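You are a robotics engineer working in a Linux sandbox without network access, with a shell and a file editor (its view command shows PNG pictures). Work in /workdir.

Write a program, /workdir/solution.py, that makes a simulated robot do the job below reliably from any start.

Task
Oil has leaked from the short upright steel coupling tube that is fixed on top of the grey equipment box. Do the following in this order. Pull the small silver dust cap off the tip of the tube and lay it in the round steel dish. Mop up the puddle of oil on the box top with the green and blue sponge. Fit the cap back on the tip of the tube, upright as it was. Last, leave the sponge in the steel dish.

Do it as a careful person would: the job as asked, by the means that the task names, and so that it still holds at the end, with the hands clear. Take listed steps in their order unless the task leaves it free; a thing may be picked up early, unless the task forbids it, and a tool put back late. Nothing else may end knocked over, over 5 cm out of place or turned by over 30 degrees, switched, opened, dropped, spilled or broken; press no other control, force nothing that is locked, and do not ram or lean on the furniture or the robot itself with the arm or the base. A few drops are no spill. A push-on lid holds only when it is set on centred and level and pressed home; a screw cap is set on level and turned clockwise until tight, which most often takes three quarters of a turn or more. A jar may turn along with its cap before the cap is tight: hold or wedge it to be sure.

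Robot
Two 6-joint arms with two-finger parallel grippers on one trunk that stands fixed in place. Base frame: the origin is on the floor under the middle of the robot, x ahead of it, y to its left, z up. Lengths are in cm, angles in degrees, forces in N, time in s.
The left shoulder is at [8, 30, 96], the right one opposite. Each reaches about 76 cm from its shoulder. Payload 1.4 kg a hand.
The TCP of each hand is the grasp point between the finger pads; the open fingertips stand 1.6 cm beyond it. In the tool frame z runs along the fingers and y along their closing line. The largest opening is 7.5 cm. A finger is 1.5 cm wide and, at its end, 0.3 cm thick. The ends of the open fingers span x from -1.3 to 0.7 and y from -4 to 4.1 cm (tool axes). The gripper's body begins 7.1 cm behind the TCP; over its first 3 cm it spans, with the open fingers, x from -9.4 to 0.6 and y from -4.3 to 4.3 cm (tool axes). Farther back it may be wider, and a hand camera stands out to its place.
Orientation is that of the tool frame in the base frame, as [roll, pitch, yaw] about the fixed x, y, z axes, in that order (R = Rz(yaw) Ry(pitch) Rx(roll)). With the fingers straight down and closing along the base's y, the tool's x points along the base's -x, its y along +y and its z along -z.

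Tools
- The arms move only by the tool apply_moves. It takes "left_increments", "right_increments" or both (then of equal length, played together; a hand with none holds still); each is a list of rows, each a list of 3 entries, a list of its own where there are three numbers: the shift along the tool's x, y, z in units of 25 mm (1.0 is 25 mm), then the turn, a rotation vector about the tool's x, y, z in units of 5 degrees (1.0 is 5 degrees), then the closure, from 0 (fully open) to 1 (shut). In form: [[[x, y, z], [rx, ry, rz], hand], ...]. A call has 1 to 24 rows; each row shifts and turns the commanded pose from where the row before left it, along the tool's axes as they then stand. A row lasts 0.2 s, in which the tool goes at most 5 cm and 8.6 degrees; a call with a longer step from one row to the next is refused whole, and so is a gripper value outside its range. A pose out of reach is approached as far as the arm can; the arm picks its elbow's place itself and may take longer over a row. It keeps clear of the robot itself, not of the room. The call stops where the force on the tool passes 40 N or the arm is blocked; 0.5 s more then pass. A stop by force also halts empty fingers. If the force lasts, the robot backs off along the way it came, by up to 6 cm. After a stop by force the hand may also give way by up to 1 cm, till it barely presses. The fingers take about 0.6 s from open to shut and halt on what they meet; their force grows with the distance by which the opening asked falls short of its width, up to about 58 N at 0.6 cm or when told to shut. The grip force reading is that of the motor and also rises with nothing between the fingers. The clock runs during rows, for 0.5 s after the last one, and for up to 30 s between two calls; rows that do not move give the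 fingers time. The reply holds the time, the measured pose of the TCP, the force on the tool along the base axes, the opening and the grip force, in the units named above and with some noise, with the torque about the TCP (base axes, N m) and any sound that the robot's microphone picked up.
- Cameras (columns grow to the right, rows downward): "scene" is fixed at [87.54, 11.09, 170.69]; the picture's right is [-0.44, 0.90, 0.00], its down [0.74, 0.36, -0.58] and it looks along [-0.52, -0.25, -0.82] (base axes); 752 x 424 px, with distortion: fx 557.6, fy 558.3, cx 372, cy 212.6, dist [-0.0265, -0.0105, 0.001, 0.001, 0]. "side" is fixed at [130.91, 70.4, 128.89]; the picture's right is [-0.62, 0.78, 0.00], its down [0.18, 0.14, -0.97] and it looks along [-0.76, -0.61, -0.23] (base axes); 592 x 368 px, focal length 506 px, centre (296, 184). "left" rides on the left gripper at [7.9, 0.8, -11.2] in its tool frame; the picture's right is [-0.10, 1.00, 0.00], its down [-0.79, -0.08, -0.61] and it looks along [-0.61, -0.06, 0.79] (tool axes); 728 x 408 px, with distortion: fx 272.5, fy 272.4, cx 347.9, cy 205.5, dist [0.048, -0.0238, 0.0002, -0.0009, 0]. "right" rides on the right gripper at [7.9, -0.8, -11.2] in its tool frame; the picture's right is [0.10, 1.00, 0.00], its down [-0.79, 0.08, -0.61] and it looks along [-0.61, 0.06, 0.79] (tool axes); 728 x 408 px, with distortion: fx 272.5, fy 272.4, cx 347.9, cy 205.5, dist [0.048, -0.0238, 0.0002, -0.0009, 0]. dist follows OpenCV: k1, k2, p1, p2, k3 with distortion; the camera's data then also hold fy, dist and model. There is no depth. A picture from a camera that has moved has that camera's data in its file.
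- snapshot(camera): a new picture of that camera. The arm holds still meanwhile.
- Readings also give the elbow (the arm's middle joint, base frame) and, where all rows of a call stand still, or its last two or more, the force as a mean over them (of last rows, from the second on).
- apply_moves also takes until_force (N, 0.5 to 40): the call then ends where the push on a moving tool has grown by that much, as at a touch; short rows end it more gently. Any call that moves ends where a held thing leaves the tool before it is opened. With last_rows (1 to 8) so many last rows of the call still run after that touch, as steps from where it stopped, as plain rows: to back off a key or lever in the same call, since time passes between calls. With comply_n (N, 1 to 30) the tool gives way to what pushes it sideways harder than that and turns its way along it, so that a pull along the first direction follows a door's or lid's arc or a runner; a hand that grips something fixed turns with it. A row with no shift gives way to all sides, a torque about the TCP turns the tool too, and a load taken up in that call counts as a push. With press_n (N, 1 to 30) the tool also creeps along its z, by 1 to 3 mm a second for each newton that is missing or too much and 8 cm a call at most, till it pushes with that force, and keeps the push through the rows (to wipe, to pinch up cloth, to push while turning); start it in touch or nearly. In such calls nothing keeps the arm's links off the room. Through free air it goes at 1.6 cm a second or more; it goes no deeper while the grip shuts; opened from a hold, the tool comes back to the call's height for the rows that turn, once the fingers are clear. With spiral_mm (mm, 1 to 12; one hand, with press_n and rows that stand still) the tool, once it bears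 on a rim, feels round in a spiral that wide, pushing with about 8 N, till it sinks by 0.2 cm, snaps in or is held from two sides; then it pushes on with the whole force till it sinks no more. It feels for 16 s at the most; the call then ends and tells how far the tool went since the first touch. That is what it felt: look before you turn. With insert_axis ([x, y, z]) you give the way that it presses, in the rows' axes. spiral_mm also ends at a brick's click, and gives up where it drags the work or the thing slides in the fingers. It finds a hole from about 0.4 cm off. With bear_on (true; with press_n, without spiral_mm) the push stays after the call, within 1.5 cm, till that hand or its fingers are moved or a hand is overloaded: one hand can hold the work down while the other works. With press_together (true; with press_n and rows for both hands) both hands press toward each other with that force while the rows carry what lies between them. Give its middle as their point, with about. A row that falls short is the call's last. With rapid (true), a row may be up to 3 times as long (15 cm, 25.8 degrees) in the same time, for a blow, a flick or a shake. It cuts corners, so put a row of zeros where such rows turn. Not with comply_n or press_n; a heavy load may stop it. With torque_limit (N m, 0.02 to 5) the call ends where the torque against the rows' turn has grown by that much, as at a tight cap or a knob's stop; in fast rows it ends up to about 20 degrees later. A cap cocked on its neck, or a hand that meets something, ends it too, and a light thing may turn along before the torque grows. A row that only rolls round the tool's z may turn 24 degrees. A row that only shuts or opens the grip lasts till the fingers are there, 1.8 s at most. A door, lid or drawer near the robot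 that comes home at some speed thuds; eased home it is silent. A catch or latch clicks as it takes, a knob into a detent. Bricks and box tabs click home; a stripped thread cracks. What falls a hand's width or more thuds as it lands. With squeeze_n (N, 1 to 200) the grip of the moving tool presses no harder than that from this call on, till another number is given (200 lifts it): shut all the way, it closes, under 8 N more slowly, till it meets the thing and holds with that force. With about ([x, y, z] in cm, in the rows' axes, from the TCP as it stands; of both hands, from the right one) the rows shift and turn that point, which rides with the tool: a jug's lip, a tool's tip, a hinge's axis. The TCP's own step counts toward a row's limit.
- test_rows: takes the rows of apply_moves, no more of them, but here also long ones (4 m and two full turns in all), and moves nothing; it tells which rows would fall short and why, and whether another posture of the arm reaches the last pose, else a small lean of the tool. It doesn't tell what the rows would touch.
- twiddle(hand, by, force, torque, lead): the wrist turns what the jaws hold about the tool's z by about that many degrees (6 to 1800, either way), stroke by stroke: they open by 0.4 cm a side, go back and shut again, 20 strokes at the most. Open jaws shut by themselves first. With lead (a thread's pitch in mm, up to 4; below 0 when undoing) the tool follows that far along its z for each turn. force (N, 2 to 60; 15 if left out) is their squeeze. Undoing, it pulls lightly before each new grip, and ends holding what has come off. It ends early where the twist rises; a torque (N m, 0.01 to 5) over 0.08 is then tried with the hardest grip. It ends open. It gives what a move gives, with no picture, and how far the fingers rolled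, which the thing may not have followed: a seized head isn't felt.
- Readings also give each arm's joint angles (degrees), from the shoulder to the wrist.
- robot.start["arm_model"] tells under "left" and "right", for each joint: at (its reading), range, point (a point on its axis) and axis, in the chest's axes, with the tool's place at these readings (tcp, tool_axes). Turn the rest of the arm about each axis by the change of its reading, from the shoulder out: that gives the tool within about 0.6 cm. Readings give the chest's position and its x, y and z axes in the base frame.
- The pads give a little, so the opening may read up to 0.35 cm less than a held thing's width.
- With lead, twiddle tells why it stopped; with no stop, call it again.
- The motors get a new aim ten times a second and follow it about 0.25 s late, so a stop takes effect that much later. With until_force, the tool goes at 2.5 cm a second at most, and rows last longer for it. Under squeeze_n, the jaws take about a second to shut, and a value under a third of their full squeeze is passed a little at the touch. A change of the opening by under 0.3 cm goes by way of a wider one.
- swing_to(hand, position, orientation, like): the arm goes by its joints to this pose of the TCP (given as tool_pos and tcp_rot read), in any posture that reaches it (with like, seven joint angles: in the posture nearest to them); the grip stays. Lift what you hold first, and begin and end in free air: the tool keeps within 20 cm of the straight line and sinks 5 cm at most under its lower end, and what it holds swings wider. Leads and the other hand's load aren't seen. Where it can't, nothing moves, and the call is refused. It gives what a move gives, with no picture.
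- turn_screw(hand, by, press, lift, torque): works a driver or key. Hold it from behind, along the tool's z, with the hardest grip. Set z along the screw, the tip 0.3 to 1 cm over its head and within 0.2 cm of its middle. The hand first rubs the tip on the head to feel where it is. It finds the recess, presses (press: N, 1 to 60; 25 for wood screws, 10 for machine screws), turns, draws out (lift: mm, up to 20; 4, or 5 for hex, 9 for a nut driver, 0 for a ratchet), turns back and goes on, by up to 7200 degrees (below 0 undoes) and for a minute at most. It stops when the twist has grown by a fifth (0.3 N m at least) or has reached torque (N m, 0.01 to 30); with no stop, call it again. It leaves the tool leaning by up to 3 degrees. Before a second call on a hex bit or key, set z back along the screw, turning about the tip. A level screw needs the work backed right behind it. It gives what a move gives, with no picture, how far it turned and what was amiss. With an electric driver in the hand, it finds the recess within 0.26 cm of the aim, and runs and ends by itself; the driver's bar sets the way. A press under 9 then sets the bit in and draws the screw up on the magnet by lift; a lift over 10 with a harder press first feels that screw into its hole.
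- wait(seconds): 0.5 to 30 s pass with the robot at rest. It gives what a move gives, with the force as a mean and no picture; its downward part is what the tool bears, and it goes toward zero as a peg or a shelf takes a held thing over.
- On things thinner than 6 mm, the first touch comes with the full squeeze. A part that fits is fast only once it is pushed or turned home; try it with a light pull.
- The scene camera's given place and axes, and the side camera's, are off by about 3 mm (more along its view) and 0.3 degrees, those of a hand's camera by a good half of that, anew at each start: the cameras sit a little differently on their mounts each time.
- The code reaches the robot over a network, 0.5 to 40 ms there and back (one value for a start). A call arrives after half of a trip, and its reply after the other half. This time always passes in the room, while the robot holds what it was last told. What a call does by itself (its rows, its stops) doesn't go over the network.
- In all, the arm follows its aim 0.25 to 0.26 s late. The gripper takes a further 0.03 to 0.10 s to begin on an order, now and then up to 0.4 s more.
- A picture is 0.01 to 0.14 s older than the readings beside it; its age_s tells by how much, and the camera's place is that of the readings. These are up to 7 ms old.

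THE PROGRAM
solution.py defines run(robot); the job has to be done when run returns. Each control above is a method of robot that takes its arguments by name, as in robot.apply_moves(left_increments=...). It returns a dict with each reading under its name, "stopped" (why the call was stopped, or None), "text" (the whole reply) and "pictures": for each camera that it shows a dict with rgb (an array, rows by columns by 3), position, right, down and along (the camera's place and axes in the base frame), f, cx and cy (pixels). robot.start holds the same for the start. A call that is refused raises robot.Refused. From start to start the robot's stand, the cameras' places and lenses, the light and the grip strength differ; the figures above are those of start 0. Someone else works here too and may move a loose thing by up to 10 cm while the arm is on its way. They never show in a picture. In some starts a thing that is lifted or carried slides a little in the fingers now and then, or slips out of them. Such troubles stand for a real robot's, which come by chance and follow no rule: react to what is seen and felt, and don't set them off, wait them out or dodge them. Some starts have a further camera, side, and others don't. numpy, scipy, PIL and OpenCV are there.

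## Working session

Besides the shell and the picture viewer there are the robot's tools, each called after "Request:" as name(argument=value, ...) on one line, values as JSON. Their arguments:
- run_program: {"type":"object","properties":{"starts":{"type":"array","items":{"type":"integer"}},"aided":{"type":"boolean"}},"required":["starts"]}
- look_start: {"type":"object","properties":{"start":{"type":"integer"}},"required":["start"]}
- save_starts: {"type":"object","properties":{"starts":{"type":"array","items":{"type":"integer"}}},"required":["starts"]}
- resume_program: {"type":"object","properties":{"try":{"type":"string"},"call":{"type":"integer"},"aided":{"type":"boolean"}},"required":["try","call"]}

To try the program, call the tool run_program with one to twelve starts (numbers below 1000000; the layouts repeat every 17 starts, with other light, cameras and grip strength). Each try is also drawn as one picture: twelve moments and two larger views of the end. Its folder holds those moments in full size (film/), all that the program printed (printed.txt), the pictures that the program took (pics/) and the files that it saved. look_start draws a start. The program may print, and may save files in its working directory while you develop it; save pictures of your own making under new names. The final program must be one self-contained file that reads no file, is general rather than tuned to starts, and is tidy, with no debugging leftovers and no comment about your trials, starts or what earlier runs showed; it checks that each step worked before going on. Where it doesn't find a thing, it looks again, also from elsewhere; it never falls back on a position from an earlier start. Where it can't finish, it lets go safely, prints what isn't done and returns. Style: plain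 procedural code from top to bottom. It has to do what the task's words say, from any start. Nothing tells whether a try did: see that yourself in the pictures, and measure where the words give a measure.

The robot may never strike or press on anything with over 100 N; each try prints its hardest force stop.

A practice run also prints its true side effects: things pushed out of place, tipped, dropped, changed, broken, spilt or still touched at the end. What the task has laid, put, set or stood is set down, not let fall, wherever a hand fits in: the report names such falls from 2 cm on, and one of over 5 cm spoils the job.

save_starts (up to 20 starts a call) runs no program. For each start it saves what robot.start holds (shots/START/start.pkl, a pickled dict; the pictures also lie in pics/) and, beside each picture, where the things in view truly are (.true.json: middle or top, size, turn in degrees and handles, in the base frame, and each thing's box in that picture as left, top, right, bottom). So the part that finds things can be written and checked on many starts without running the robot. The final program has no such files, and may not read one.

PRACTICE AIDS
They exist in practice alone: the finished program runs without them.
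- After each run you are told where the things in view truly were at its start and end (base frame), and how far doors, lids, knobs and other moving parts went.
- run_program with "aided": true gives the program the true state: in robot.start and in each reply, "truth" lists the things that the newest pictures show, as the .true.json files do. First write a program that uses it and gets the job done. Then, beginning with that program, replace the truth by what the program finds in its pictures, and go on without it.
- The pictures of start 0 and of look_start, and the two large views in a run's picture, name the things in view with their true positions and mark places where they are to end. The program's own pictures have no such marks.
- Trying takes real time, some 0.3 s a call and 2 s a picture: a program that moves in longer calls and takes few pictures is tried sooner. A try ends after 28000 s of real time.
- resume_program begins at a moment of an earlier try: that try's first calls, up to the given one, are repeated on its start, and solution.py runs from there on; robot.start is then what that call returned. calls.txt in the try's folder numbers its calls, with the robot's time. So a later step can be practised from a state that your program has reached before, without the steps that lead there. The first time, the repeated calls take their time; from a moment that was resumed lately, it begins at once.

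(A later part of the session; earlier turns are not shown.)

```bash
cd /workdir; sed -n 420,800p tmp/main.py
```

```text
        dark = (patch < np.percentile(patch, [5, 60]).mean()).astype(np.uint8)
        _, labels, stats, _ = cv2.connectedComponentsWithStats(dark)
        v, u = np.nonzero(labels == 1 + stats[1:, cv2.CC_STAT_AREA].argmax())
        seen.append(corner + (np.array([u[v < v.min() + 2 * zoom].mean(), v.min()]) + 0.5) / zoom - 0.5)
    away = np.eye(3) - np.einsum("ni,nj->nij", *[rays(view, seen)] * 2)
    shift = np.linalg.solve(away.sum(0), np.einsum("nij,nj->i", away, tips - view.position))
    if norm(shift) < 0.8:
        arm.camera_shift = arm.camera_shift + turn.T @ shift


# ---------------------------------------------------------------- finding the round steel things by their edges

def arc(radius, z, first, last, count):
    """Points and tangents on a level circle; angle zero faces the camera."""
    a = np.radians(np.linspace(first, last, count))
    return np.c_[radius * np.cos(a), radius * np.sin(a), np.full(count, z), -np.sin(a), np.cos(a), np.zeros(count)]


def flanks(radius, low, high, count):
    """Points and tangents on both outlines of an upright cylinder."""
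    return np.array([[0.08 * radius, side * radius, z, 0, 0, 1] for side in (-1, 1) for z in np.linspace(low, high, count)])


def lying_cap(angle):
    """Points and tangents on a cap that lies on its side, with the stripes that it mirrors along its axis."""
    axis = heading(angle) * np.sign(np.cos(angle))
    side = np.cross(axis, [1, 0, 1]) / norm(np.cross(axis, [1, 0, 1]))
    front = np.cross(side, axis)
    rims = [np.r_[end * axis + 1.08 * (np.cos(a) * side + np.sin(a) * front), np.cos(a) * front - np.sin(a) * side]
            for end, last in ((0.85, 360), (-0.85, 170)) for a in np.radians(np.arange(15, last, 20))]
    stripes = [np.r_[along * axis + 1.1 * (np.cos(a) * side + np.sin(a) * front), axis]
               for a in np.radians([0, 10, 50, 70, 90, 110, 130, 170, 180]) for along in (-0.5, 0, 0.5)]
    return np.array(rims + stripes) + [0, 0, CAP_WIDTH / 2, 0, 0, 0]


COLLAR = np.vstack([arc(1.45, 3.39, -130, 130, 18), arc(1.47, 2.66, -70, 70, 12), arc(1.57, 1.51, -70, 70, 12),
                    flanks(1.7, 1.8, 2.3, 4), flanks(1.6, 2.7, 3.2, 4)])
BARE_TUBE = np.vstack([COLLAR, flanks(0.88, 3.7, 4.3, 6)])
HELD_CAP = np.vstack([arc(1.06, 0, -75, 75, 16), arc(0.99, 1.52, -45, 45, 8), arc(0.99, 1.69, 135, 225, 10)])
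CAP = np.vstack([arc(1.12, 0, -70, 70, 8), arc(1.02, 1.58, -70, 70, 12), arc(1.05, 1.69, 100, 260, 16),
                 flanks(1.12, 0.2, 1.4, 6)])
LYING_CAPS = [lying_cap(angle) for angle in np.arange(8) * np.pi / 8]
CAPPED_TUBE = np.vstack([COLLAR, CAP + [0, 0, CAP_SEAT, 0, 0, 0]])
DISH = np.vstack([arc(7.3, 4.15, 0, 350, 36), arc(7.0, 3.85, 5, 355, 36), arc(6.11, 1.48, 95, 265, 18)])


def edge_field(view, blur):
    """Strength and doubled direction of the picture's edges, much the same for faint and strong ones."""
    if blur not in view.edges:
        image = cv2.GaussianBlur(view.rgb.astype(np.float32), (0, 0), blur)
        gx, gy = cv2.Scharr(image, -1, 1, 0) / 32, cv2.Scharr(image, -1, 0, 1) / 32
        xx, xy, yy = (gx * gx).mean(2), (gx * gy).mean(2), (gy * gy).mean(2)
        size = np.sqrt(xx + yy) + 1e-6
        view.edges[blur] = np.dstack([xx - yy, 2 * xy]) / (size * (size + 6 / max(blur, 1)))[..., None]
    return view.edges[blur]


def frames_toward(view, places):
    """At each place, upright axes of which the first points toward the camera."""
    toward = (view.position - places) * [1, 1, 0]
    toward /= norm(toward, axis=-1, keepdims=True)
    return np.stack([toward, np.cross(UP, toward), np.broadcast_to(UP, toward.shape)], axis=-2)


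def match(view, model, places, blur):
    """How well the model's edges show with its foot at each place: 1 at best, 0 by chance."""
    scores = []
    for chunk in np.array_split(places, len(places) // 3000 + 1):
        frames = frames_toward(view, chunk)
        points = chunk[:, None] + model[:, :3] @ frames
        pixels = project(view, points)
        tx, ty = np.moveaxis(project(view, points + 0.05 * model[:, 3:] @ frames) - pixels, -1, 0)
        field = cv2.remap(edge_field(view, blur), pixels.astype(np.float32), None, cv2.INTER_LINEAR)
        agreement = (field[..., 0] * (ty * ty - tx * tx) - field[..., 1] * 2 * tx * ty) / (tx * tx + ty * ty + 1e-12)
        scores.append(agreement.mean(1))
    return np.concatenate(scores)


def refine(view, model, place, sideways, deep=0.0, level=False):
    """The best place and its score within that much across and along the line of sight; with level, at the same height."""
    z, pixel = place[2], norm(place - view.position) / view.lens[0, 0]
    for step, blur in ((pixel, 1.0), (pixel / 3, 0.7), (pixel / 9, 0.7)):
        sight = (place - view.position) / norm(place - view.position)
        right = np.cross(sight, UP) / norm(sight[:2])
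        steps = step * np.arange(-round(sideways / step), round(sideways / step) + 1)
        offsets = np.stack(np.meshgrid(steps, steps, np.linspace(-deep, deep, 9 if deep else 1)), -1).reshape(-1, 3)
        places = place + offsets @ np.array([right, np.cross(sight, right), sight])
        if level:
            places = view.position + (places - view.position) * (z - view.position[2]) / (places[:, 2:] - view.position[2])
        scores = match(view, model, places, blur)
        place, sideways, deep = places[scores.argmax()], 1.4 * step, deep / 3
    return place, scores.max()


def track(view, model, place, sideways):
    """Follow a thing to its place in this view. Its size tells its distance only roughly, and counts half."""
    near, _ = refine(view, model, place, sideways)
    sized, score = refine(view, model, near, 0.15, 0.8)
    return (near + sized) / 2, score


def search(view, model, centre, radius, deep=0.0):
    """The best place and its score within a radius of the centre, at or about its height."""
    rows, columns = view.rgb.shape[:2]
    sight = rays(view, np.mgrid[0:columns:2, -40:rows:2].reshape(2, -1).T)
    sight = sight[sight[:, 2] < -0.25]
    places = view.position + sight * (centre[2] - view.position[2]) / sight[:, 2:]
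    places = places[apart(places, centre) < radius]
    if not len(places):
        return centre, 0.0
    scores, found = match(view, model, places, 1.5), []
    for _ in range(4):
        place = places[scores.argmax()]
        scores[apart(places, place) < 0.6] = -1
        found.append(refine(view, model, place, norm(place - view.position) / 90, deep, level=not deep))
    return max(found, key=lambda item: item[1])


def see_loose_cap(views, centre, radius):
    """The foot of the likeliest cap in several views, its axis' direction if it lies on its side, and the score."""
    step, count, total = max(radius / 60, 0.08), len(LYING_CAPS), 0
    steps = np.arange(-radius, radius, step)
    places = (centre + np.stack(np.meshgrid(steps, steps, [0.0]), -1)).reshape(-1, 3)
    places[:, 2] = ground(places)
    for view in views:
        scores = np.array([match(view, model, places, 0.7 + 4 * step) for model in LYING_CAPS + [CAP]]).T
        x, y, _ = (view.position - places).T
        seen_as = (np.arange(count) - np.round(np.arctan2(y, x) / np.pi * count).astype(int)[:, None]) % count
        scores[:, :count] = np.take_along_axis(scores, seen_as, 1)
        slack = np.ones((round(0.6 / step) | 1,) * 2)  # the views disagree by a few millimetres
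        total = total + cv2.dilate(scores.reshape(len(steps), len(steps), -1), slack) / len(views)
    total = cv2.blur(total, (3, 3)).reshape(len(places), -1)
    place, pose = np.unravel_index(total.argmax(), total.shape)
    return places[place], np.pi * pose / count if pose < count else None, total.max()


def shows_mouth(views, foot):
    """Whether a standing cap is upside down: its hollow is darker by the near rim than on the far wall."""
    patches, ratios = (arc(0.7, CAP_HEIGHT, -90, 90, 12), arc(0.45, CAP_HEIGHT, 125, 235, 12)), []
    for view in views:
        place = refine(view, CAP, foot, 0.4, level=True)[0]
        grey = cv2.GaussianBlur(view.rgb.mean(2), (0, 0), 0.7)
        pixels = project(view, place + np.array(patches)[..., :3] @ frames_toward(view, place))
        near, far = np.median(cv2.remap(grey, pixels.astype(np.float32), None, cv2.INTER_LINEAR), axis=1)
        ratios.append((far + 1) / (near + 1))
    return np.median(ratios) > 1.22


# ---------------------------------------------------------------- finding the sponge and the oil by their colours

def balanced(view):
    """The picture without its colour cast."""
    image = cv2.GaussianBlur(view.rgb.astype(np.float32), (0, 0), 0.6)
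    greys = image[::4, ::4].reshape(-1, 3)
    greys = greys[(greys.min(1) > 50) & (greys.max(1) < 235)]
    return image / np.median(greys / greys.mean(1, keepdims=True), axis=0)


def green_layer():
    """Corner points of the sponge's green layer, from the middle of its top."""
    a = np.radians([0, 30, 60, 90])
    corner = np.c_[3.87 + 0.7 * np.cos(a), 2.44 + 0.7 * np.sin(a)]
    return np.array([[sx * x, sy * y, z] for x, y in corner for sx in (-1, 1) for sy in (-1, 1) for z in (0, -0.52)])


def outline_misfit(pose, view, outline, layer):
    """Pixels by which each point of the outline lies outside the green layer, given its place, yaw and any lean."""
    local = (pose[:3] + Rotation.from_euler("zyx"[:len(pose) - 3], pose[3:]).apply(layer) - view.position) @ view.axes.T
    flat = local[:, :2] / np.maximum(local[:, 2:], 0.1)
    hull = flat[cv2.convexHull(flat.astype(np.float32), returnPoints=False).ravel()]
    sides = np.roll(hull, -1, axis=0) - hull
    normals = sides[:, ::-1] * [1, -1] / (norm(sides, axis=1, keepdims=True) + 1e-9)
    return (outline @ normals.T - (normals * hull).sum(1)).max(1) * view.lens[0, 0] + 0.8


def see_sponge(view, leaning=False):
    """The middle of the sponge's top and the direction of its length, or None. It is taken to lie flat, or to lean."""
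    leans = [(0.5, 0), (-0.5, 0), (0, 0.5), (0, -0.5)] if leaning else [()]
    red, green, blue = np.moveaxis(balanced(view), 2, 0)
    mask = ((green - np.maximum(red, blue)) / (green + 10) > 0.15).astype(np.uint8)
    contours = cv2.findContours(cv2.morphologyEx(mask, cv2.MORPH_OPEN, np.ones((3, 3))),
                                cv2.RETR_EXTERNAL, cv2.CHAIN_APPROX_NONE)[0]
    for contour in sorted(contours, key=cv2.contourArea, reverse=True)[:3]:
        pixels = contour[:, 0]
        inside = (pixels.min(1) > 1) & (pixels < np.array(mask.shape[::-1]) - 2).all(1)
        if cv2.contourArea(contour) < 250 or inside.mean() < 0.75:
            continue
        sight = rays(view, pixels[inside])
        if sight[:, 2].max() > -0.05:
            continue
        middle, (a, b), angle = cv2.minAreaRect((sight[:, :2] / -sight[:, 2:]).astype(np.float32))
        drop = np.sqrt(1.1 * SPONGE_LENGTH * SPONGE_WIDTH / (a * b))
        local = sight @ view.axes.T
        guesses = [np.r_[view.position + drop * np.r_[middle, -1], np.radians(angle + extra), lean]
                   for extra in (0, 90) for lean in leans]
        fits = [least_squares(outline_misfit, guess, loss="cauchy", x_scale=[1, 1, 1] + [0.1] * (len(guess) - 3),
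                              max_nfev=40, args=(view, local[:, :2] / local[:, 2:], green_layer())) for guess in guesses]
        best = min(fits, key=lambda fit: fit.cost)
        if np.mean(abs(best.fun) < 1.5) > 0.7:
            top, yaw = best.x[:3], best.x[3]
            return top, bearing(top) + (yaw - bearing(top) + np.pi / 2) % np.pi - np.pi / 2
    return None


def see_oil(views, centre, radius):
    """Points of the box top that look olive in two views. Reflections move from view to view."""
    steps = np.arange(-radius, radius, 0.1)
    points = centre + np.stack(np.meshgrid(steps, steps, [0.0]), -1)[:, :, 0]
    votes = np.zeros(points.shape[:2])
    for view in views:
        patch = cv2.remap(balanced(view), project(view, points).astype(np.float32), None, cv2.INTER_LINEAR)
        red, green, blue = np.moveaxis(cv2.GaussianBlur(patch, (0, 0), 1.2), 2, 0)
        votes += ((green - blue - 1.5 * abs(red - green + 2)) / (green + 10) > 0.06) & (green < 215)
    mask = ((votes >= 2) & (apart(points, centre) < radius)).astype(np.uint8)
    return points[cv2.morphologyEx(mask, cv2.MORPH_OPEN, np.ones((3, 3))) > 0]


# ---------------------------------------------------------------- finding things, with the arm's help

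def look_around(point):
    """Views of the box top about a point, from one place after another."""
    for side in (0, -10, 10, -20, 20):
        yield look_at(at_height(point, world.top), 10, 17, side)


def survey():
    """Find the height of the box top, the sponge, the tube, the dish and the oil."""
    rise(world.clear)
    seen = see_sponge(make_view(arm.robot.snapshot(camera="scene")["pictures"]["scene"]))
    middle = seen[0] if seen else arm.points[0] + 45 * heading(0.4)
    world.top = (middle[2] if seen else world.clear - 8) - SPONGE_HEIGHT
    views, tubes, dishes, seen = [], [], [], None
    for view in look_around(middle):
        views.append(view)
        seen = seen or see_sponge(view)
        if seen and len(views) > 1:
            foot = seen[0] - SPONGE_HEIGHT * UP
            for earlier in views[len(tubes):]:
                tubes.append(search(earlier, CAPPED_TUBE, foot, 40, deep=1.5))
                dishes.append(search(earlier, DISH, foot, 40, deep=1.5))
            tube, dish = (max(found, key=lambda item: item[1]) for found in (tubes, dishes))
            oil = see_oil(views, at_height(tube[0], foot[2]), 22)
            if tube[1] > 0.4 and dish[1] > 0.35 and len(oil) > 300:
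                calibrate_camera(views)
                world.sponge, world.rest, world.tube, world.dish = seen[0], seen, tube[0], dish[0]
                world.puddle, world.oil, world.capped = np.median(oil, axis=0), None, True
                world.top, world.clear = foot[2], foot[2] + DISH_RIM + 3.8
                return
    raise Failed("the sponge, the tube, the dish and the oil were not all found")


def find_tube():
    """Bring the hand over the tube and see whether the cap is on it."""
    for back, height, side in ((4, 12, 0), (2, 10, 3), (2, 10, -3), (7, 13, 0)):
        view = look_at(world.tube, back, height, side)
        place, score = search(view, COLLAR, world.tube, 2.5, deep=0.7)
        if score > 0.4:
            world.tube = place
            world.capped = refine(view, CAPPED_TUBE, place, 0.2)[1] > refine(view, BARE_TUBE, place, 0.2)[1] - 0.08
            return
    raise Failed("the tube was not found")


def find_dish(height):
    """Bring the hand over the dish, wherever it stands now."""
    for side in (0, -10, 10, None):
        for _ in range(2):
            view = look_at(at_height(world.dish, world.top), 4, height)
            place, score = search(view, DISH, at_height(world.dish, world.top), 14, deep=1.0)
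            if score < 0.3:
                break
            moved, world.dish = apart(place, world.dish), place
            if moved < 2:
                return view
        if side is not None:
            centre = at_height(world.dish, world.top)
            place, score = search(look_at(centre, 10, height + 6, side), DISH, centre, 14, deep=1.0)
            if score > 0.33:
                world.dish = place
    raise Failed("the dish was not found")


def find_sponge():
    """The middle of the sponge's top, the direction of its length, and whether it lies flat."""
    for view in chain([look_at(at_height(world.sponge, world.top), 6, 12)], look_around(world.sponge)):
        for leaning in (False, True):
            seen = see_sponge(view, leaning)
            if seen:
                world.sponge, yaw = seen
                return world.sponge, yaw, not leaning
    raise Failed("the sponge was not found")


def find_oil():
    centre = at_height(world.puddle, world.top)
    return see_oil([look_at(centre, back, 11, side) for back, side in ((3, 6), (8, 0), (3, -6))], centre, 10)


def find_cap_in_dish():
    """The foot of the cap that was stood in the dish, or None."""
    for _ in range(2):
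        view = find_dish(11)
        floor = world.dish + DISH_FLOOR * UP
        cap, score = search(view, CAP, floor, 5.5)
        go(grip_point(cap, bearing(cap)) + 7 * UP, facing(bearing(cap)))
        cap, score = search(look(), CAP, floor, 5.5)
        if score > 0.4:
            return cap
    return None


def best_approach(cap, axis=None):
    """The direction from which the hand gets at a cap most freely. A lying one is best taken along its axis."""
    offsets = np.radians(sorted(range(-80, 81, 20), key=abs))
    if axis is not None:
        along = (axis - bearing(cap) + 0.75 * np.pi) % np.pi - 0.75 * np.pi
        offsets = np.r_[along + np.radians([0, 90, -90, 180]), offsets]
    slack = 0.7 * np.array([heading(angle) for angle in np.arange(8) * np.pi / 4])
    yaws, costs = bearing(cap) + offsets, []
    for rank, yaw in enumerate(yaws):
        goal = grip_point(cap, yaw)
        points = goal + UNDERSIDE @ facing(yaw).T + slack[:, None]
        touching = np.sum(points[..., 2] < ground(points, DISH_FLOOR if in_dish(cap) else DISH_RIM)) / len(slack)
        costs.append(touching + 0.04 * rank + 0.5 * (not reachable(goal, facing(yaw)))
                     + 100 * (within_reach(goal + 7 * UP, facing(yaw)) is None))
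    return yaws[np.argmin(costs)]


def find_loose_cap():
    """The cap's foot anywhere on the box top, its axis' direction if it lies on its side, and whether it is upright."""
    ahead = 9 * heading(bearing(world.sponge))
    for centre in (world.cap, world.sponge + ahead, world.dish, world.tube, world.puddle - ahead) * 2:
        centre = at_height(centre, world.top)
        cap = see_loose_cap([look_at(centre, 4, 12, side) for side in (-12, 0, 12)], centre, 12)[0]
        views, freest = [], np.clip(best_approach(cap), bearing(cap) - 0.7, bearing(cap) + 0.7)
        for yaw in freest + np.radians([-40, 40, 0]):
            goal = at_height(grip_point(cap, yaw), max(cap[2] + 9, world.clear))
            if within_reach(goal, facing(yaw)) is not None:
                go(goal, facing(yaw))
            views.append(look())
        cap, axis, score = see_loose_cap(views, cap, 1.5)
        if score > 0.29:
            world.cap = cap
            return cap, axis, axis is None and not shows_mouth(views, cap)
    raise Failed("the cap was not found")


# ---------------------------------------------------------------- the cap

def grip_cap_on_tube():
    set_fingers(CAP_OPENING)
    yaw = bearing(world.tube)
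    for _ in range(3):
        for above in (2.5, 0):
            go(grip_point(world.tube, yaw) + (CAP_SEAT + above) * UP, facing(yaw), 2 * SLOW, within=0.15)
            world.tube, score = refine(look(), CAPPED_TUBE, world.tube, 0.6, 0.5)
            if score < 0.3:
                break
        else:
            settle(grip_point(world.tube, yaw) + CAP_SEAT * UP, 0.12)
            if grasp(world.tube + CAP_SEAT * UP, CAP_WIDTH, 0.3, FIRM):
                world.tube = refine(look(), COLLAR, world.tube, 0.5)[0]
                world.top, arm.held = world.tube[2], in_hand(world.tube + CAP_SEAT * UP)
                return
            set_fingers(CAP_OPENING)
        find_tube()
    raise Failed("the cap was not gripped on the tube")


def see_held_cap(view, follow):
    """Note how the cap lies in the hand. The fingers hold it midway between them."""
    arm.held = in_hand(follow(view, HELD_CAP, held_point(), 0.6)[0]) * [1, 0, 1]


def pull_cap_off():
    grip_cap_on_tube()
    seat, turn, arm.heard = arm.tcp, hand_turn(), None
    for pull in (2, 4, 6, 8, 10, 12, 15, 18, 22):
        move(seat + 0.5 * UP, turn, SLOW, push=-pull)
        if arm.heard == "pop" or arm.tcp[2] > seat[2] + 1.5:
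            world.capped = False
```

```bash
cd /workdir; sed -n 800,1200p tmp/main.py
```

```text
            world.capped = False
            relax()
            go(at_height(seat, world.clear), turn, 2 * SLOW)
            see_held_cap(look(), track)
            return
    relax()
    raise Failed("the cap does not come off")


def grip_loose_cap(cap, yaw, axis=None, wary=False):
    """Come down on a cap, grip it and lift it. A wary hand gives up as soon as it does not see it. Tells if it is held."""
    model = CAP if axis is None else lying_cap(axis - yaw)
    for above, radius, needed in ((3, 0.8, 0.3), (0, 0.5, 0.25)):
        go(grip_point(cap, yaw) + above * UP, facing(yaw), 2 * SLOW, within=0.2)
        place, score = search(look(), model, cap, radius)
        if score > needed:
            cap = place
        elif wary:
            return False
    if not (settle(grip_point(cap, yaw), 0.15) and grasp(cap, CAP_WIDTH, 0.3 if axis is None else 0.7, FIRM)):
        set_fingers(CAP_OPENING)
    rise(max(world.clear, cap[2] + 5), 2 * SLOW)
    return bool(arm.holding)


def turn_cap_over():
    """Tip the held cap so far that it falls onto its next face when it is set down, short of the puddle."""
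    world.cap = at_height(world.puddle, world.top) - 7 * heading(bearing(world.puddle))
    yaw = bearing(world.cap) - np.pi / 2
    arm.held = in_hand(held_point() + UP)
    carry(world.cap + 7 * UP, bearing(world.cap))
    carry(world.cap + 6 * UP, yaw)
    arm.tilt = -42
    carry(world.cap + 5 * UP, yaw)
    set_down(world.cap + 1.35 * UP, yaw, CAP_OPENING)
    go(at_height(world.cap, world.clear + 2), facing(bearing(world.cap)))


def slide_dish_from(cap):
    """Make room for the fingers between a cap and the dish's overhanging rim."""
    find_dish(11)
    floor, distance = world.dish + DISH_FLOOR * UP, apart(world.dish, cap)
    drag(floor, floor + at_height(world.dish - cap, 0) / distance * np.clip(DISH_RADIUS + 4 - distance, 0, 3.5))
    set_fingers(CAP_OPENING)
    find_dish(11)


def fetch_cap():
    """Find the cap wherever it has got to, turn it upright and stand it in the dish."""
    set_fingers(CAP_OPENING)
    for attempt in range(10):
        cap, axis, upright = find_loose_cap()
        if attempt == 0 and not in_dish(cap) and apart(cap, world.dish) < DISH_RADIUS + 3:
            slide_dish_from(cap)
            continue
        yaw = best_approach(cap, axis)
        go(at_height(grip_point(cap, yaw), arm.tcp[2]), facing(yaw))
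        if grip_loose_cap(cap, yaw, axis):
            if upright:
                stand_cap_in_dish()
                return
            turn_cap_over()
    raise Failed("the cap was not stood up")


def pick_cap_from_dish():
    set_fingers(CAP_OPENING)
    for attempt in range(6):
        cap = find_cap_in_dish() if world.upright else None
        if cap is None:
            fetch_cap()
        elif grip_loose_cap(cap, bearing(cap), wary=attempt < 3):
            return
        elif attempt > 1:
            world.upright = False
    raise Failed("the cap was not gripped")


def set_down_in_dish(height, opening):
    """Set the held thing in the middle of the dish. Its noted point lies that high above its foot."""
    for _ in range(4):
        dish = world.dish
        carry(at_height(dish, world.top + DISH_RIM + 1.5 + height), bearing(dish))
        place, score = search(look(), DISH, at_height(dish, world.top), 14, deep=1.0)
        if score < 0.28:
            find_dish(world.clear + 2 - world.top)
            continue
        world.dish = place
        if apart(place, dish) < 1.5:
            set_down(place + (DISH_FLOOR + height) * UP, bearing(place), opening)
            return
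    raise Failed("the dish was not reached")


def stand_cap_in_dish():
    set_down_in_dish(0, CAP_OPENING)
    world.cap, world.upright = world.dish + DISH_FLOOR * UP, True


def set_cap_on_tube():
    """Lower the held cap over the tube's tip. Tells whether it went on.

    A cap that lands short is pushed ahead into place as the wrist gives way, so the aim lies short.
    """
    yaw = bearing(world.tube)
    for attempt, short in enumerate((0.35, 0.35, 0.2, 0.55, 0.35)):
        follow = refine if attempt else track
        carry(at_height(world.tube, world.top + TUBE_TIP + 2), yaw)
        view = look()
        see_held_cap(view, follow)
        for count in range(5):
            world.tube = follow(view, BARE_TUBE, world.tube, 0.7)[0]
            miss = world.tube + (TUBE_TIP + 0.5) * UP - short * heading(yaw) - held_point()
            if count and abs(miss @ across(yaw)) < 0.06 and abs(miss @ heading(yaw)) < 0.12 and abs(miss[2]) < 0.3:
                break
            settle(arm.tcp + miss, 0.08)
            view = look()
        for drop in (held_point()[2] - world.tube[2] - CAP_SEAT + 0.2, 0.8):
            nudge(-drop * UP, SLOW / 2)
            view = look()
            tube, sight = refine(view, COLLAR, world.tube, 0.7)[0], held_point() - view.position
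            depth = tube[2] + TUBE_TIP - held_point()[2]
            if not 0.15 < depth < 0.55:
                break
        if depth > 0.3:
            world.capped = True
            return True
        # The cap rests on the tip, which tells its true distance from the camera.
        arm.held = in_hand(view.position + sight * (tube[2] + TUBE_TIP - view.position[2]) / sight[2])
        nudge(2.5 * UP)
    rise(world.clear)
    return False


def press_cap_home():
    """Press the held cap down till it snaps, let it go and see that it is on."""
    seat, turn = arm.tcp, hand_turn()
    for push in (3, 6, 9, 12, 15, 18):
        if arm.heard != "snap":
            move(seat - 0.1 * UP, turn, SLOW, push=push)
    move(seat, turn, SLOW)
    relax()
    set_fingers(CAP_OPENING)
    rise(world.clear, 2 * SLOW)
    find_tube()
    return world.capped and arm.heard == "snap"


def lay_cap_in_dish():
    for _ in range(3):
        find_tube()
        if world.capped:
            pull_cap_off()
            stand_cap_in_dish()
        else:
            fetch_cap()
        if search(look(), CAP, world.cap, 1.5)[1] > 0.25 or find_cap_in_dish() is not None:
            return
    raise Failed("the cap does not stay in the dish")


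def fit_cap_back():
    for _ in range(6):
        if world.capped:
            grip_cap_on_tube()
        else:
            pick_cap_from_dish()
            if not set_cap_on_tube():
                stand_cap_in_dish()
                world.upright = False
                continue
        if press_cap_home():
            return
        world.cap, world.upright = world.tube, False
    if not world.capped:
        raise Failed("the cap does not go on the tube")
    print("Not sure: the cap is on the tube, but it was not heard to snap home.")


# ---------------------------------------------------------------- the sponge

def clear_of_things(middle, yaw):
    """The nearest place for the sponge's middle that keeps it off the tube and the dish."""
    frame = np.array([heading(yaw), across(yaw)])
    half = np.array([SPONGE_LENGTH, SPONGE_WIDTH + 1]) / 2
    for thing, radius in ((world.tube, TUBE_RADIUS), (world.dish, DISH_RADIUS)):
        offset = frame @ (thing - middle)
        while norm(offset - np.clip(offset, -half, half)) < radius + 1.2:
            middle = middle - 0.1 * (offset / norm(offset)) @ frame
            offset = frame @ (thing - middle)
    return middle


def resting_place():
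    """Where the middle of the sponge's top lay at first."""
    top, yaw = world.rest
    return clear_of_things(at_height(top, world.top + SPONGE_HEIGHT), yaw)


def pick_sponge_up():
    """Grip the sponge across its width. If it leans, or leaves no room for a finger, slide it free first."""
    for attempt in range(8):
        set_fingers(FULL_OPENING)
        top, yaw, flat = find_sponge()
        hemmed_in = top[2] < world.top + SPONGE_HEIGHT + 0.7 and apart(clear_of_things(top, yaw), top) > 0.5
        if attempt % 2 == 0 and (not flat or hemmed_in and not in_dish(top)):
            drag(top, world.dish + (DISH_FLOOR + SPONGE_HEIGHT) * UP if in_dish(top) else resting_place())
            continue
        for above in (4.0, 2.3):
            go(top - 0.4 * heading(yaw) + above * UP, facing(yaw), within=0.2)
            seen = see_sponge(look())
            if not seen or apart(seen[0], top) > 1.5:
                break
            top, yaw = seen
        else:
            goal = top - 0.4 * heading(yaw) - 0.6 * UP
            settle(goal + 2.9 * UP, 0.15)
            nudge(goal - arm.tcp)
            if norm(arm.tcp - goal) < 0.7 and grasp(top, SPONGE_WIDTH - 1, 1.3, GENTLE):
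                return
            set_fingers(FULL_OPENING)
        rise(world.clear)
    raise Failed("the sponge was not gripped")


def skim_sponge(top, yaw):
    """Carry the sponge to just above a place on the box top: low if the way is free, or else over the things."""
    way = np.linspace(at_height(held_point(), top[2]), top, 12)[1:-1]
    free = all(apart(clear_of_things(point, yaw), point) < 0.6 for point in way)
    height = top[2] + (1.5 if free else TUBE_TIP + 1.5)
    rise(arm.tcp[2] + height - held_point()[2], 2 * SLOW)
    carry(at_height(top, height), yaw)
    if not free:
        carry(top + 1.5 * UP, yaw, 2 * SLOW)


def wipe(oil):
    """Rub the held sponge over these points, lane by lane."""
    centre = at_height(oil.mean(0), world.top + SPONGE_HEIGHT)
    yaw = bearing(centre)
    turn = facing(yaw, arm.tilt)
    along, side = (oil - centre) @ heading(yaw), (oil - centre) @ across(yaw)
    path = []
    for number, lane in enumerate(np.linspace(side.max(), side.min(), int(np.ptp(side) / 2.2) + 2)):
        for end in (along.min() - 1, along.max() + 1)[::(-1) ** number]:
            path.append(clear_of_things(centre + end * heading(yaw) + 0.85 * lane * across(yaw), yaw))
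    skim_sponge(path[0], yaw)
    move(path[0] - turn @ arm.held, turn, SLOW)
    for point in path:
        if not move(point - turn @ arm.held, turn, 2 * SLOW, push=3):
            break
    relax()


def rest_sponge():
    """Put the held sponge back where it lay at first."""
    world.sponge, yaw = resting_place(), world.rest[1]
    skim_sponge(world.sponge, yaw)
    set_down(world.sponge, yaw, FULL_OPENING)


def mop_oil_up():
    if world.oil is None:
        world.oil = find_oil()
    if len(world.oil) < 10:
        raise Failed("the oil was not found")
    for _ in range(4):
        pick_sponge_up()
        wipe(world.oil)
        rest_sponge()
        world.oil = find_oil()
        if len(world.oil) < 10:
            return
    print("Not done: some oil is left.")


def leave_sponge_in_dish():
    for _ in range(3):
        pick_sponge_up()
        rise(arm.tcp[2] + world.top + DISH_RIM + 1.5 + SPONGE_HEIGHT - held_point()[2])
        set_down_in_dish(SPONGE_HEIGHT, FULL_OPENING)
        world.sponge = world.dish
        top, _, flat = find_sponge()
        if flat and apart(top, world.dish) < 2.5 and abs(top[2] - world.dish[2] - DISH_FLOOR - SPONGE_HEIGHT) < 1:
            return
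    raise Failed("the sponge does not stay in the dish")


# ---------------------------------------------------------------- the job

def persist(step):
    """Do a step, and begin it anew when something slips out of the fingers."""
    for _ in range(5):
        try:
            return step()
        except Slipped as slip:
            print("Something slipped out of the fingers.")
            place, sponge = arm.tcp, slip.args[0] > CAP_WIDTH + 1
            relax()
            set_fingers(FULL_OPENING if sponge else CAP_OPENING)
            rise(world.clear + 2)
            if sponge:
                world.sponge = place
            else:
                world.cap, world.upright = place, False
                find_tube()
    raise Failed("things keep slipping")


def let_go():
    """Set down what the hand holds, on the spot if no better place can be reached, and lift the hand clear."""
    try:
        if arm.holding and not (world.capped and apart(arm.tcp, world.tube) < 2):
            if arm.holding > CAP_WIDTH + 1:
                rest_sponge()
            else:
                rise(world.clear)
                stand_cap_in_dish()
    except (Failed, Slipped, arm.robot.Refused):
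        pass
    try:
        relax()
        set_fingers(FULL_OPENING)
        rise(world.clear + 4)
    except (Failed, Slipped, arm.robot.Refused):
        print("The hand could not be lifted clear.")


def run(robot):
    steps = [("find the things", survey), ("lay the cap in the dish", lay_cap_in_dish), ("mop up the oil", mop_oil_up),
             ("fit the cap back on", fit_cap_back), ("leave the sponge in the dish", leave_sponge_in_dish)]
    start_arm(robot)
    world.clear = arm.tcp[2] + 10
    try:
        park_left_arm(robot)
        while steps:
            persist(steps[0][1])
            steps.pop(0)
    except (Failed, Slipped, robot.Refused) as trouble:
        let_go()
        print(f"Stopped, as {trouble}. Not done: {', '.join(name for name, _ in steps)}.")
```

```bash
cd /workdir; ls runs | tail -8; cat tmp/story.py; cat tmp/off.py; cat tmp/dev.py; cat tmp/slips.py; cat tmp/mont.py
```

```text
020_start14
020_start8
020_start9
021_start1
021_start12
021_start13
021_start6
021_start9
import pickle,numpy as np,re,sys
run=sys.argv[1]; a,b=int(sys.argv[2]),int(sys.argv[3]); pat=sys.argv[4] if len(sys.argv)>4 else 'see_loose|grasp|== (turn|drag|slide|fit|press|set_cap|pick_cap|fetch|mop|let|grip_cap|set_down)|shows_m'
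C=pickle.load(open(f'runs/{run}/calls.pkl','rb')); T={}; last={}
for c in C:
    last=dict(last); last.update({o['name']:(o['centre'],o.get('tilt')) for o in c['r'].get('truth') or [] if 'centre' in o}); T[c['n']]=last
n=0; prev=None
for l in open(f'runs/{run}/trace.txt'):
    m=re.match(r' +#(\d+)',l)
    if m: n=int(m[1])
    if re.search(pat,l) and a<=n<=b:
        t=T.get(n,{}); now=(t.get('coupling dust cap'),t.get('steel parts dish',[''])[0])
        print(n,re.sub(r' +',' ',l.strip().replace(' []','')),*(now if now!=prev else ())); prev=now
import sys,pickle,time,os
sys.path.insert(0,'/workdir/tmp')
import main as m
from main import *
np.set_printoptions(precision=2,suppress=True,linewidth=220)
class Fake:
    def __init__(s): s.start=pickle.load(open('/workdir/shots/0/start.pkl','rb'))
    def snapshot(s,camera): return {'pictures':{camera:s.pic}}
R=Fake(); start_arm(R)
def load(run): return pickle.load(open(f'/workdir/runs/{run}/log.pkl','rb'))
def view(e,shift=None):
    if e['cam']!='right': return make_view(e['pic'])
    take_readings(e['r']); R.pic=e['pic']
    if shift is not None: arm.camera_shift=np.array(shift,float)
    elif 'shift' in e: arm.camera_shift=e['shift']
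    return look()
def tr(e,n): return np.array([o for o in e['truth'] if n in o['name'] and 'centre' in o][0]['centre'])
def pts(v,model,p):
    t=(v.position-p)*[1,1,0];t/=norm(t); return project(v,p+model[:,:3]@np.array([t,np.cross(UP,t),UP]))
def draw(v,items,z=4,half=(45,55),tag='',mid=None):
    U=[pts(v,a,p) for a,p in items]; c=(np.vstack(U).mean(0) if mid is None else np.array(mid)).round().astype(int)
    im=cv2.copyMakeBorder(v.rgb,300,300,300,300,0)[c[1]+300-half[1]:c[1]+300+half[1],c[0]+300-half[0]:c[0]+300+half[0]]
    im=cv2.resize(im,None,fx=z,fy=z,interpolation=cv2.INTER_CUBIC)
    for u,col in zip(U,[(255,0,0),(0,255,0),(255,255,0)]):
        for q in (u-c+half+.5)*z-.5: cv2.circle(im,tuple(q.round().astype(int)),1,col,-1)
    cv2.putText(im,tag,(3,15),0,.5,(255,0,255),1); return im
def sheet(ims,nc,fn='/workdir/tmp/m.png'):
    ims=list(ims)
    while len(ims)%nc: ims.append(ims[0]*0)
    cv2.imwrite(fn,np.vstack([np.hstack(ims[k:k+nc]) for k in range(0,len(ims),nc)])[:,:,::-1])


# ======== practice-only logging
import pickle, sys, traceback, time
np.set_printoptions(precision=2, suppress=True, linewidth=220)
_LOG, _CALLS, _TR = [], [], []
_N = [0]
def _fmt(x):
    if isinstance(x, np.ndarray): return str(x) if x.size <= 6 else f"<{x.shape}>"
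    if isinstance(x, (float, np.floating)): return f"{x:.2f}"
    if isinstance(x, (tuple, list)): return "(" + ", ".join(map(_fmt, x[:4])) + ")"
    if isinstance(x, SimpleNamespace): return "view"
    return str(x)
def _truth(r):
    return " ".join(f"{o['name'].split()[-1]}{o['centre']}/{o.get('tilt')}" for o in r.get("truth") or [] if o["name"] in ("coupling dust cap", "sponge"))
class _Robot:
    def __init__(s, r): s.r, s.start, s.Refused, s.last = r, r.start, r.Refused, r.start
    def apply_moves(s, **k):
        r = s.r.apply_moves(**k); s.last = r; _N[0] += 1
        extra = [l[:160] for l in r["text"].split("\n") if not l.startswith(("t:", "left", "right_", "chest", "right joints"))]
        _CALLS.append(dict(n=_N[0], command=arm.command, r={a: b for a, b in r.items() if a != "pictures"}))
        _TR.append(f"      #{_N[0]} t{r['t']} {r['right_tool_pos']} {r['right_tcp_rot']} gap {r['right_finger_gap']}/{r['right_finger_force']} {extra or ''} {_truth(r)}")
        return r
    def wait(s, **k):
        _N[0] += 1; r = s.r.wait(**k); s.last = r; return r
    def snapshot(s, camera):
        r = s.r.snapshot(camera=camera); _N[0] += 1
        f = sys._getframe(1); tag = []
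        while f:
            if f.f_code.co_name not in ("look", "look_at", "_w", "<listcomp>", "look_around", "_run", "run", "persist") and f.f_code.co_filename == sys._getframe().f_code.co_filename: tag.append(f.f_code.co_name)
            f = f.f_back
        _LOG.append(dict(tag="<".join(tag), cam=camera, pic=r["pictures"][camera], truth=r.get("truth"), r={a: b for a, b in s.last.items() if a != "pictures"}, shift=arm.camera_shift, world=dict(vars(world), held=getattr(arm, "held", None)), n=_N[0]))
        _TR.append(f"    shot {len(_LOG) - 1} {camera} {_LOG[-1]['tag']}")
        return r
_MODELS = {id(v): k for k, v in list(globals().items()) if isinstance(v, np.ndarray) and v.ndim == 2}
_D = [0]
def _wrap(name, quiet=False, head=False):
    fn = globals()[name]
    def _w(*a, **k):
        if head: _TR.append(f"== {name}")
        _D[0] += quiet
        try: out = fn(*a, **k)
        finally: _D[0] -= quiet
        if name == "move": _TR.append(f"    move {a[0]} {k or ''} err {arm.tcp - a[0]}")
        elif name == "nudge": _TR.append(f"    nudge {a[0]}")
        elif name == "calibrate_camera": _TR.append(f"    camera_shift {arm.camera_shift}")
        elif not head and not _D[0]: _TR.append(f"    {name} {[_MODELS[id(x)] for x in a if id(x) in _MODELS]} -> {_fmt(out)}")
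        return out
    globals()[name] = _w
for _n in ("refine", "see_sponge", "see_oil", "move", "nudge", "calibrate_camera", "grasp", "see_loose_cap", "shows_mouth", "best_approach"):
    if _n in globals(): _wrap(_n)
for _n in ("search", "track"): _wrap(_n, True)
for _n in ("survey", "pull_cap_off", "lay_cap_in_dish", "mop_oil_up", "pick_cap_from_dish", "fetch_cap", "turn_cap_over", "grip_loose_cap", "find_loose_cap", "fit_cap_back", "set_cap_on_tube", "leave_sponge_in_dish", "pick_sponge_up", "wipe", "rest_sponge", "find_dish", "find_oil", "find_cap_in_dish", "find_tube", "press_cap_home", "stand_cap_up", "let_go", "set_down_in_dish", "grip_cap_on_tube", "drag", "slide_dish_from"):
    if _n in globals(): _wrap(_n, head=True)
_run = run
def run(robot):
    t0 = time.process_time()
    try: _run(_Robot(robot))
    except Exception: print(traceback.format_exc()[-900:])
    pickle.dump(_LOG, open("log.pkl", "wb")); pickle.dump(_CALLS, open("calls.pkl", "wb"))
    open("trace.txt", "w").write("\n".join(_TR) + "\n")
    print("calls", _N[0], "t", _CALLS[-1]["r"]["t"], "cpu", round(time.process_time() - t0), "sounds", [(c["n"], l[7:40]) for c in _CALLS for l in c["r"]["text"].split("\n") if l.startswith("heard")], "stops", [(c["n"], c["r"]["stopped"][:50]) for c in _CALLS if c["r"]["stopped"]])

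_plain = _Robot.apply_moves
_PLAN = {}
_CAP_AT = ["pull_cap_off", "set_down_in_dish", "set_down_in_dish", "grip_loose_cap", "set_cap_on_tube", "set_cap_on_tube"]
_SPONGE_AT = ["wipe", "rest_sponge", "set_down_in_dish", "set_down_in_dish", "leave_sponge_in_dish"]
def _induce(s, **k):
    if not _PLAN:
        g = np.random.default_rng(int(s.start["pictures"]["scene"]["rgb"].sum()) + _SEED)
        _PLAN.update(cap=(g.choice(_CAP_AT), g.uniform(.3, 1), g.choice([0, 1, 1, -1])) if _DO[0] else None, sponge=(g.choice(_SPONGE_AT), g.uniform(.3, 1), 0) if _DO[1] else None)
        print("plan", {a: b and (str(b[0]), round(b[1], 2), int(b[2])) for a, b in _PLAN.items()})
    rows = k.get("right_increments")
    if rows and arm.holding:
        kind = "cap" if arm.holding < 3 else "sponge"
        f, names = sys._getframe(1), []
        while f: names.append(f.f_code.co_name); f = f.f_back
        if _PLAN[kind] and _PLAN[kind][0] in names and norm(np.sum([r[0] for r in rows], 0)) * 2.5 > 2:
            _, share, flick = _PLAN[kind]; _PLAN[kind] = None
            n = min(max(int(len(rows) * share) - 1, 1), 16)
            rows = rows[:n] + ([[[0, 0, 0], [0.3, -1.6 * flick, 0], 1]] * 3 if flick > 0 else []) + [[r[0], r[1], 0] for r in (rows[n:] + [[[0] * 3] * 2] * 2)[:2]]
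            _plain(s, right_increments=rows); _plain(s, right_increments=[[[0, 0, 0], [0, 0, 0], 0]] * 3)
            r = dict(_plain(s, right_increments=[[[0, 0, 0], [0, 0, 0], 1 if kind == "cap" else 0.3]] * 3)); r["stopped"] = "induced: left the tool"
            t = s.snapshot("scene"); print("dropped", kind, "at", r["right_tool_pos"], "->", _truth(t))
            return r
    return _plain(s, **k)
_Robot.apply_moves = _induce
import pickle,cv2,numpy as np,sys
L=pickle.load(open(sys.argv[1]+'/log.pkl','rb'))
ids=[int(a) for a in sys.argv[2].split(',')] if ',' in sys.argv[2] else range(*map(int,sys.argv[2].split(':')))
crop=list(map(int,sys.argv[3].split(','))) if len(sys.argv)>3 else None
ims=[]
for i in ids:
    im=L[i]['pic']['rgb']
    if crop: im=cv2.resize(im[crop[1]:crop[3],crop[0]:crop[2]],None,fx=crop[4],fy=crop[4],interpolation=cv2.INTER_CUBIC)
    else: im=cv2.resize(im,(728,408))
    im=im.copy(); cv2.putText(im,f"{i} {L[i]['tag']}",(5,20),0,.6,(255,0,0),2); ims.append(im)
nc=max(1,1600//ims[0].shape[1])
while len(ims)%nc: ims.append(ims[0]*0)
cv2.imwrite('/workdir/tmp/m.png',np.vstack([np.hstack(ims[k:k+nc]) for k in range(0,len(ims),nc)])[:,:,::-1])
```

```bash
cd /workdir; python tmp/story.py 021_start12 55 400 'see_loose|shot|== (fetch|let)' | cut -c1-200 | head -90
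```

```text
55 shot 17 right grip_loose_cap<fetch_cap<lay_cap_in_dish ([53.2, -16.8, 87.4], 0) [43.4, 10.0, 88.7]
58 shot 18 right grip_loose_cap<fetch_cap<lay_cap_in_dish
69 shot 19 right find_tube ([49.3, -5.9, 87.4], 0) [43.4, 10.0, 88.7]
71 shot 20 right find_tube<lay_cap_in_dish
71 == fetch_cap
74 shot 21 right find_loose_cap<fetch_cap<lay_cap_in_dish
76 shot 22 right find_loose_cap<fetch_cap<lay_cap_in_dish
78 shot 23 right find_loose_cap<fetch_cap<lay_cap_in_dish
78 see_loose_cap -> ([46.12 7.99 88.79], 1.57, 0.22)
81 shot 24 right find_loose_cap<fetch_cap<lay_cap_in_dish
84 shot 25 right find_loose_cap<fetch_cap<lay_cap_in_dish
86 shot 26 right find_loose_cap<fetch_cap<lay_cap_in_dish
86 see_loose_cap -> ([47.02 7.13 88.79], 1.18, 0.12)
88 shot 27 right find_loose_cap<fetch_cap<lay_cap_in_dish
90 shot 28 right find_loose_cap<fetch_cap<lay_cap_in_dish
92 shot 29 right find_loose_cap<fetch_cap<lay_cap_in_dish
92 see_loose_cap -> ([47.14 7.98 88.79], 1.57, 0.22)
95 shot 30 right find_loose_cap<fetch_cap<lay_cap_in_dish
98 shot 31 right find_loose_cap<fetch_cap<lay_cap_in_dish
101 shot 32 right find_loose_cap<fetch_cap<lay_cap_in_dish
101 see_loose_cap -> ([47. 6.8 88.79], 0.79, 0.16)
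103 shot 33 right find_loose_cap<fetch_cap<lay_cap_in_dish
105 shot 34 right find_loose_cap<fetch_cap<lay_cap_in_dish
107 shot 35 right find_loose_cap<fetch_cap<lay_cap_in_dish
107 see_loose_cap -> ([42.56 15.34 91.69], None, 0.23)
109 shot 36 right find_loose_cap<fetch_cap<lay_cap_in_dish
113 shot 37 right find_loose_cap<fetch_cap<lay_cap_in_dish
116 shot 38 right find_loose_cap<fetch_cap<lay_cap_in_dish
116 see_loose_cap -> ([43.54 15.92 91.69], 2.75, 0.18)
119 shot 39 right find_loose_cap<fetch_cap<lay_cap_in_dish
121 shot 40 right find_loose_cap<fetch_cap<lay_cap_in_dish
123 shot 41 right find_loose_cap<fetch_cap<lay_cap_in_dish
123 see_loose_cap -> ([ 57.32 -20.65 87.39], None, 0.23)
125 shot 42 right find_loose_cap<fetch_cap<lay_cap_in_dish
128 shot 43 right find_loose_cap<fetch_cap<lay_cap_in_dish
130 shot 44 right find_loose_cap<fetch_cap<lay_cap_in_dish
130 see_loose_cap -> ([ 58.54 -20.55 87.39], None, 0.25)
133 shot 45 right find_loose_cap<fetch_cap<lay_cap_in_dish
135 shot 46 right find_loose_cap<fetch_cap<lay_cap_in_dish
137 shot 47 right find_loose_cap<fetch_cap<lay_cap_in_dish
137 see_loose_cap -> ([ 40.98 -10.8 87.39], 0.39, 0.16)
139 shot 48 right find_loose_cap<fetch_cap<lay_cap_in_dish
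142 shot 49 right find_loose_cap<fetch_cap<lay_cap_in_dish
144 shot 50 right find_loose_cap<fetch_cap<lay_cap_in_dish
144 see_loose_cap -> ([ 40.6 -10.78 87.39], 0.00, 0.11)
146 shot 51 right find_loose_cap<fetch_cap<lay_cap_in_dish
148 shot 52 right find_loose_cap<fetch_cap<lay_cap_in_dish
150 shot 53 right find_loose_cap<fetch_cap<lay_cap_in_dish
150 see_loose_cap -> ([46.12 7.79 88.79], 1.57, 0.23)
153 shot 54 right find_loose_cap<fetch_cap<lay_cap_in_dish
156 shot 55 right find_loose_cap<fetch_cap<lay_cap_in_dish
158 shot 56 right find_loose_cap<fetch_cap<lay_cap_in_dish
158 see_loose_cap -> ([46.54 6.45 88.79], 0.79, 0.12)
161 shot 57 right find_loose_cap<fetch_cap<lay_cap_in_dish
163 shot 58 right find_loose_cap<fetch_cap<lay_cap_in_dish
165 shot 59 right find_loose_cap<fetch_cap<lay_cap_in_dish
165 see_loose_cap -> ([47.34 8.18 88.79], 1.57, 0.21)
168 shot 60 right find_loose_cap<fetch_cap<lay_cap_in_dish
171 shot 61 right find_loose_cap<fetch_cap<lay_cap_in_dish
173 shot 62 right find_loose_cap<fetch_cap<lay_cap_in_dish
173 see_loose_cap -> ([48.24 6.92 88.79], 0.79, 0.12)
175 shot 63 right find_loose_cap<fetch_cap<lay_cap_in_dish
177 shot 64 right find_loose_cap<fetch_cap<lay_cap_in_dish
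179 shot 65 right find_loose_cap<fetch_cap<lay_cap_in_dish
179 see_loose_cap -> ([42.56 15.34 91.69], None, 0.21)
181 shot 66 right find_loose_cap<fetch_cap<lay_cap_in_dish
184 shot 67 right find_loose_cap<fetch_cap<lay_cap_in_dish
186 shot 68 right find_loose_cap<fetch_cap<lay_cap_in_dish
186 see_loose_cap -> ([43.46 15.84 91.69], 2.75, 0.20)
189 shot 69 right find_loose_cap<fetch_cap<lay_cap_in_dish
191 shot 70 right find_loose_cap<fetch_cap<lay_cap_in_dish
193 shot 71 right find_loose_cap<fetch_cap<lay_cap_in_dish
193 see_loose_cap -> ([ 57.32 -20.65 87.39], None, 0.23)
195 shot 72 right find_loose_cap<fetch_cap<lay_cap_in_dish
198 shot 73 right find_loose_cap<fetch_cap<lay_cap_in_dish
200 shot 74 right find_loose_cap<fetch_cap<lay_cap_in_dish
200 see_loose_cap -> ([ 58.38 -20.55 87.39], None, 0.25)
203 shot 75 right find_loose_cap<fetch_cap<lay_cap_in_dish
205 shot 76 right find_loose_cap<fetch_cap<lay_cap_in_dish
207 shot 77 right find_loose_cap<fetch_cap<lay_cap_in_dish
207 see_loose_cap -> ([ 41.18 -10.8 87.39], 0.00, 0.16)
209 shot 78 right find_loose_cap<fetch_cap<lay_cap_in_dish
212 shot 79 right find_loose_cap<fetch_cap<lay_cap_in_dish
214 shot 80 right find_loose_cap<fetch_cap<lay_cap_in_dish
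214 see_loose_cap -> ([ 42.48 -10.78 87.39], 0.00, 0.10)
214 == let_go
```

```bash
cd /workdir; python tmp/story.py 021_start1 0 600 'see_loose|== (fetch|let|slide|drag)' | cut -c1-220 | head -50
```

```text
34 == fetch_cap ([48.9, -0.6, 87.7], 90) [43.4, 5.0, 88.7]
41 see_loose_cap -> ([45.73 0.61 87.98], 0.79, 0.20)
48 see_loose_cap -> ([46.47 1.51 87.98], 1.18, 0.14)
54 see_loose_cap -> ([49.38 -0.26 86.58], 1.18, 0.20)
61 see_loose_cap -> ([49.4 -0.24 86.58], 1.18, 0.28)
67 see_loose_cap -> ([44.39 10.49 90.88], None, 0.21)
77 see_loose_cap -> ([44.97 9.95 87.98], 2.36, 0.13)
85 see_loose_cap -> ([ 57.84 -25.92 86.58], None, 0.20)
92 see_loose_cap -> ([ 58.18 -24.86 86.58], None, 0.23)
99 see_loose_cap -> ([ 42.92 -13.45 86.58], 0.00, 0.21)
107 see_loose_cap -> ([ 42.38 -13.43 86.58], 0.00, 0.14)
113 see_loose_cap -> ([45.73 0.61 87.98], 0.79, 0.20)
120 see_loose_cap -> ([46.55 1.35 87.98], 1.18, 0.14)
126 see_loose_cap -> ([44.58 -1.66 90.88], None, 0.20)
135 see_loose_cap -> ([45.8 -2.84 86.58], 0.39, 0.15)
141 see_loose_cap -> ([52.19 14.09 86.58], None, 0.23)
151 see_loose_cap -> ([51.01 15.31 86.58], None, 0.12)
159 see_loose_cap -> ([ 57.04 -26.12 86.58], 1.57, 0.20)
168 see_loose_cap -> ([ 58.26 -25.78 86.58], None, 0.20)
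175 see_loose_cap -> ([ 43.12 -13.45 86.58], 0.00, 0.20)
183 see_loose_cap -> ([ 42.34 -13.43 86.58], 0.00, 0.14)
183 == let_go
```

```bash
cd /workdir; python tmp/mont.py runs/021_start12 21,22,23,27,28,29; cp tmp/m.png tmp/m1.png; grep -n "shot" runs/021_start1/trace.txt | sed -n 8,26p
```

```text
55:    shot 7 right pull_cap_off<lay_cap_in_dish
61:    shot 8 scene _induce<play<<genexpr><send<move<go<carry<set_down_in_dish<stand_cap_in_dish<lay_cap_in_dish
69:    shot 9 right find_tube
77:    shot 10 right find_tube<lay_cap_in_dish
86:    shot 11 right find_loose_cap<fetch_cap<lay_cap_in_dish
89:    shot 12 right find_loose_cap<fetch_cap<lay_cap_in_dish
92:    shot 13 right find_loose_cap<fetch_cap<lay_cap_in_dish
97:    shot 14 right find_loose_cap<fetch_cap<lay_cap_in_dish
101:    shot 15 right find_loose_cap<fetch_cap<lay_cap_in_dish
104:    shot 16 right find_loose_cap<fetch_cap<lay_cap_in_dish
108:    shot 17 right find_loose_cap<fetch_cap<lay_cap_in_dish
111:    shot 18 right find_loose_cap<fetch_cap<lay_cap_in_dish
114:    shot 19 right find_loose_cap<fetch_cap<lay_cap_in_dish
119:    shot 20 right find_loose_cap<fetch_cap<lay_cap_in_dish
123:    shot 21 right find_loose_cap<fetch_cap<lay_cap_in_dish
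126:    shot 22 right find_loose_cap<fetch_cap<lay_cap_in_dish
130:    shot 23 right find_loose_cap<fetch_cap<lay_cap_in_dish
133:    shot 24 right find_loose_cap<fetch_cap<lay_cap_in_dish
136:    shot 25 right find_loose_cap<fetch_cap<lay_cap_in_dish
```

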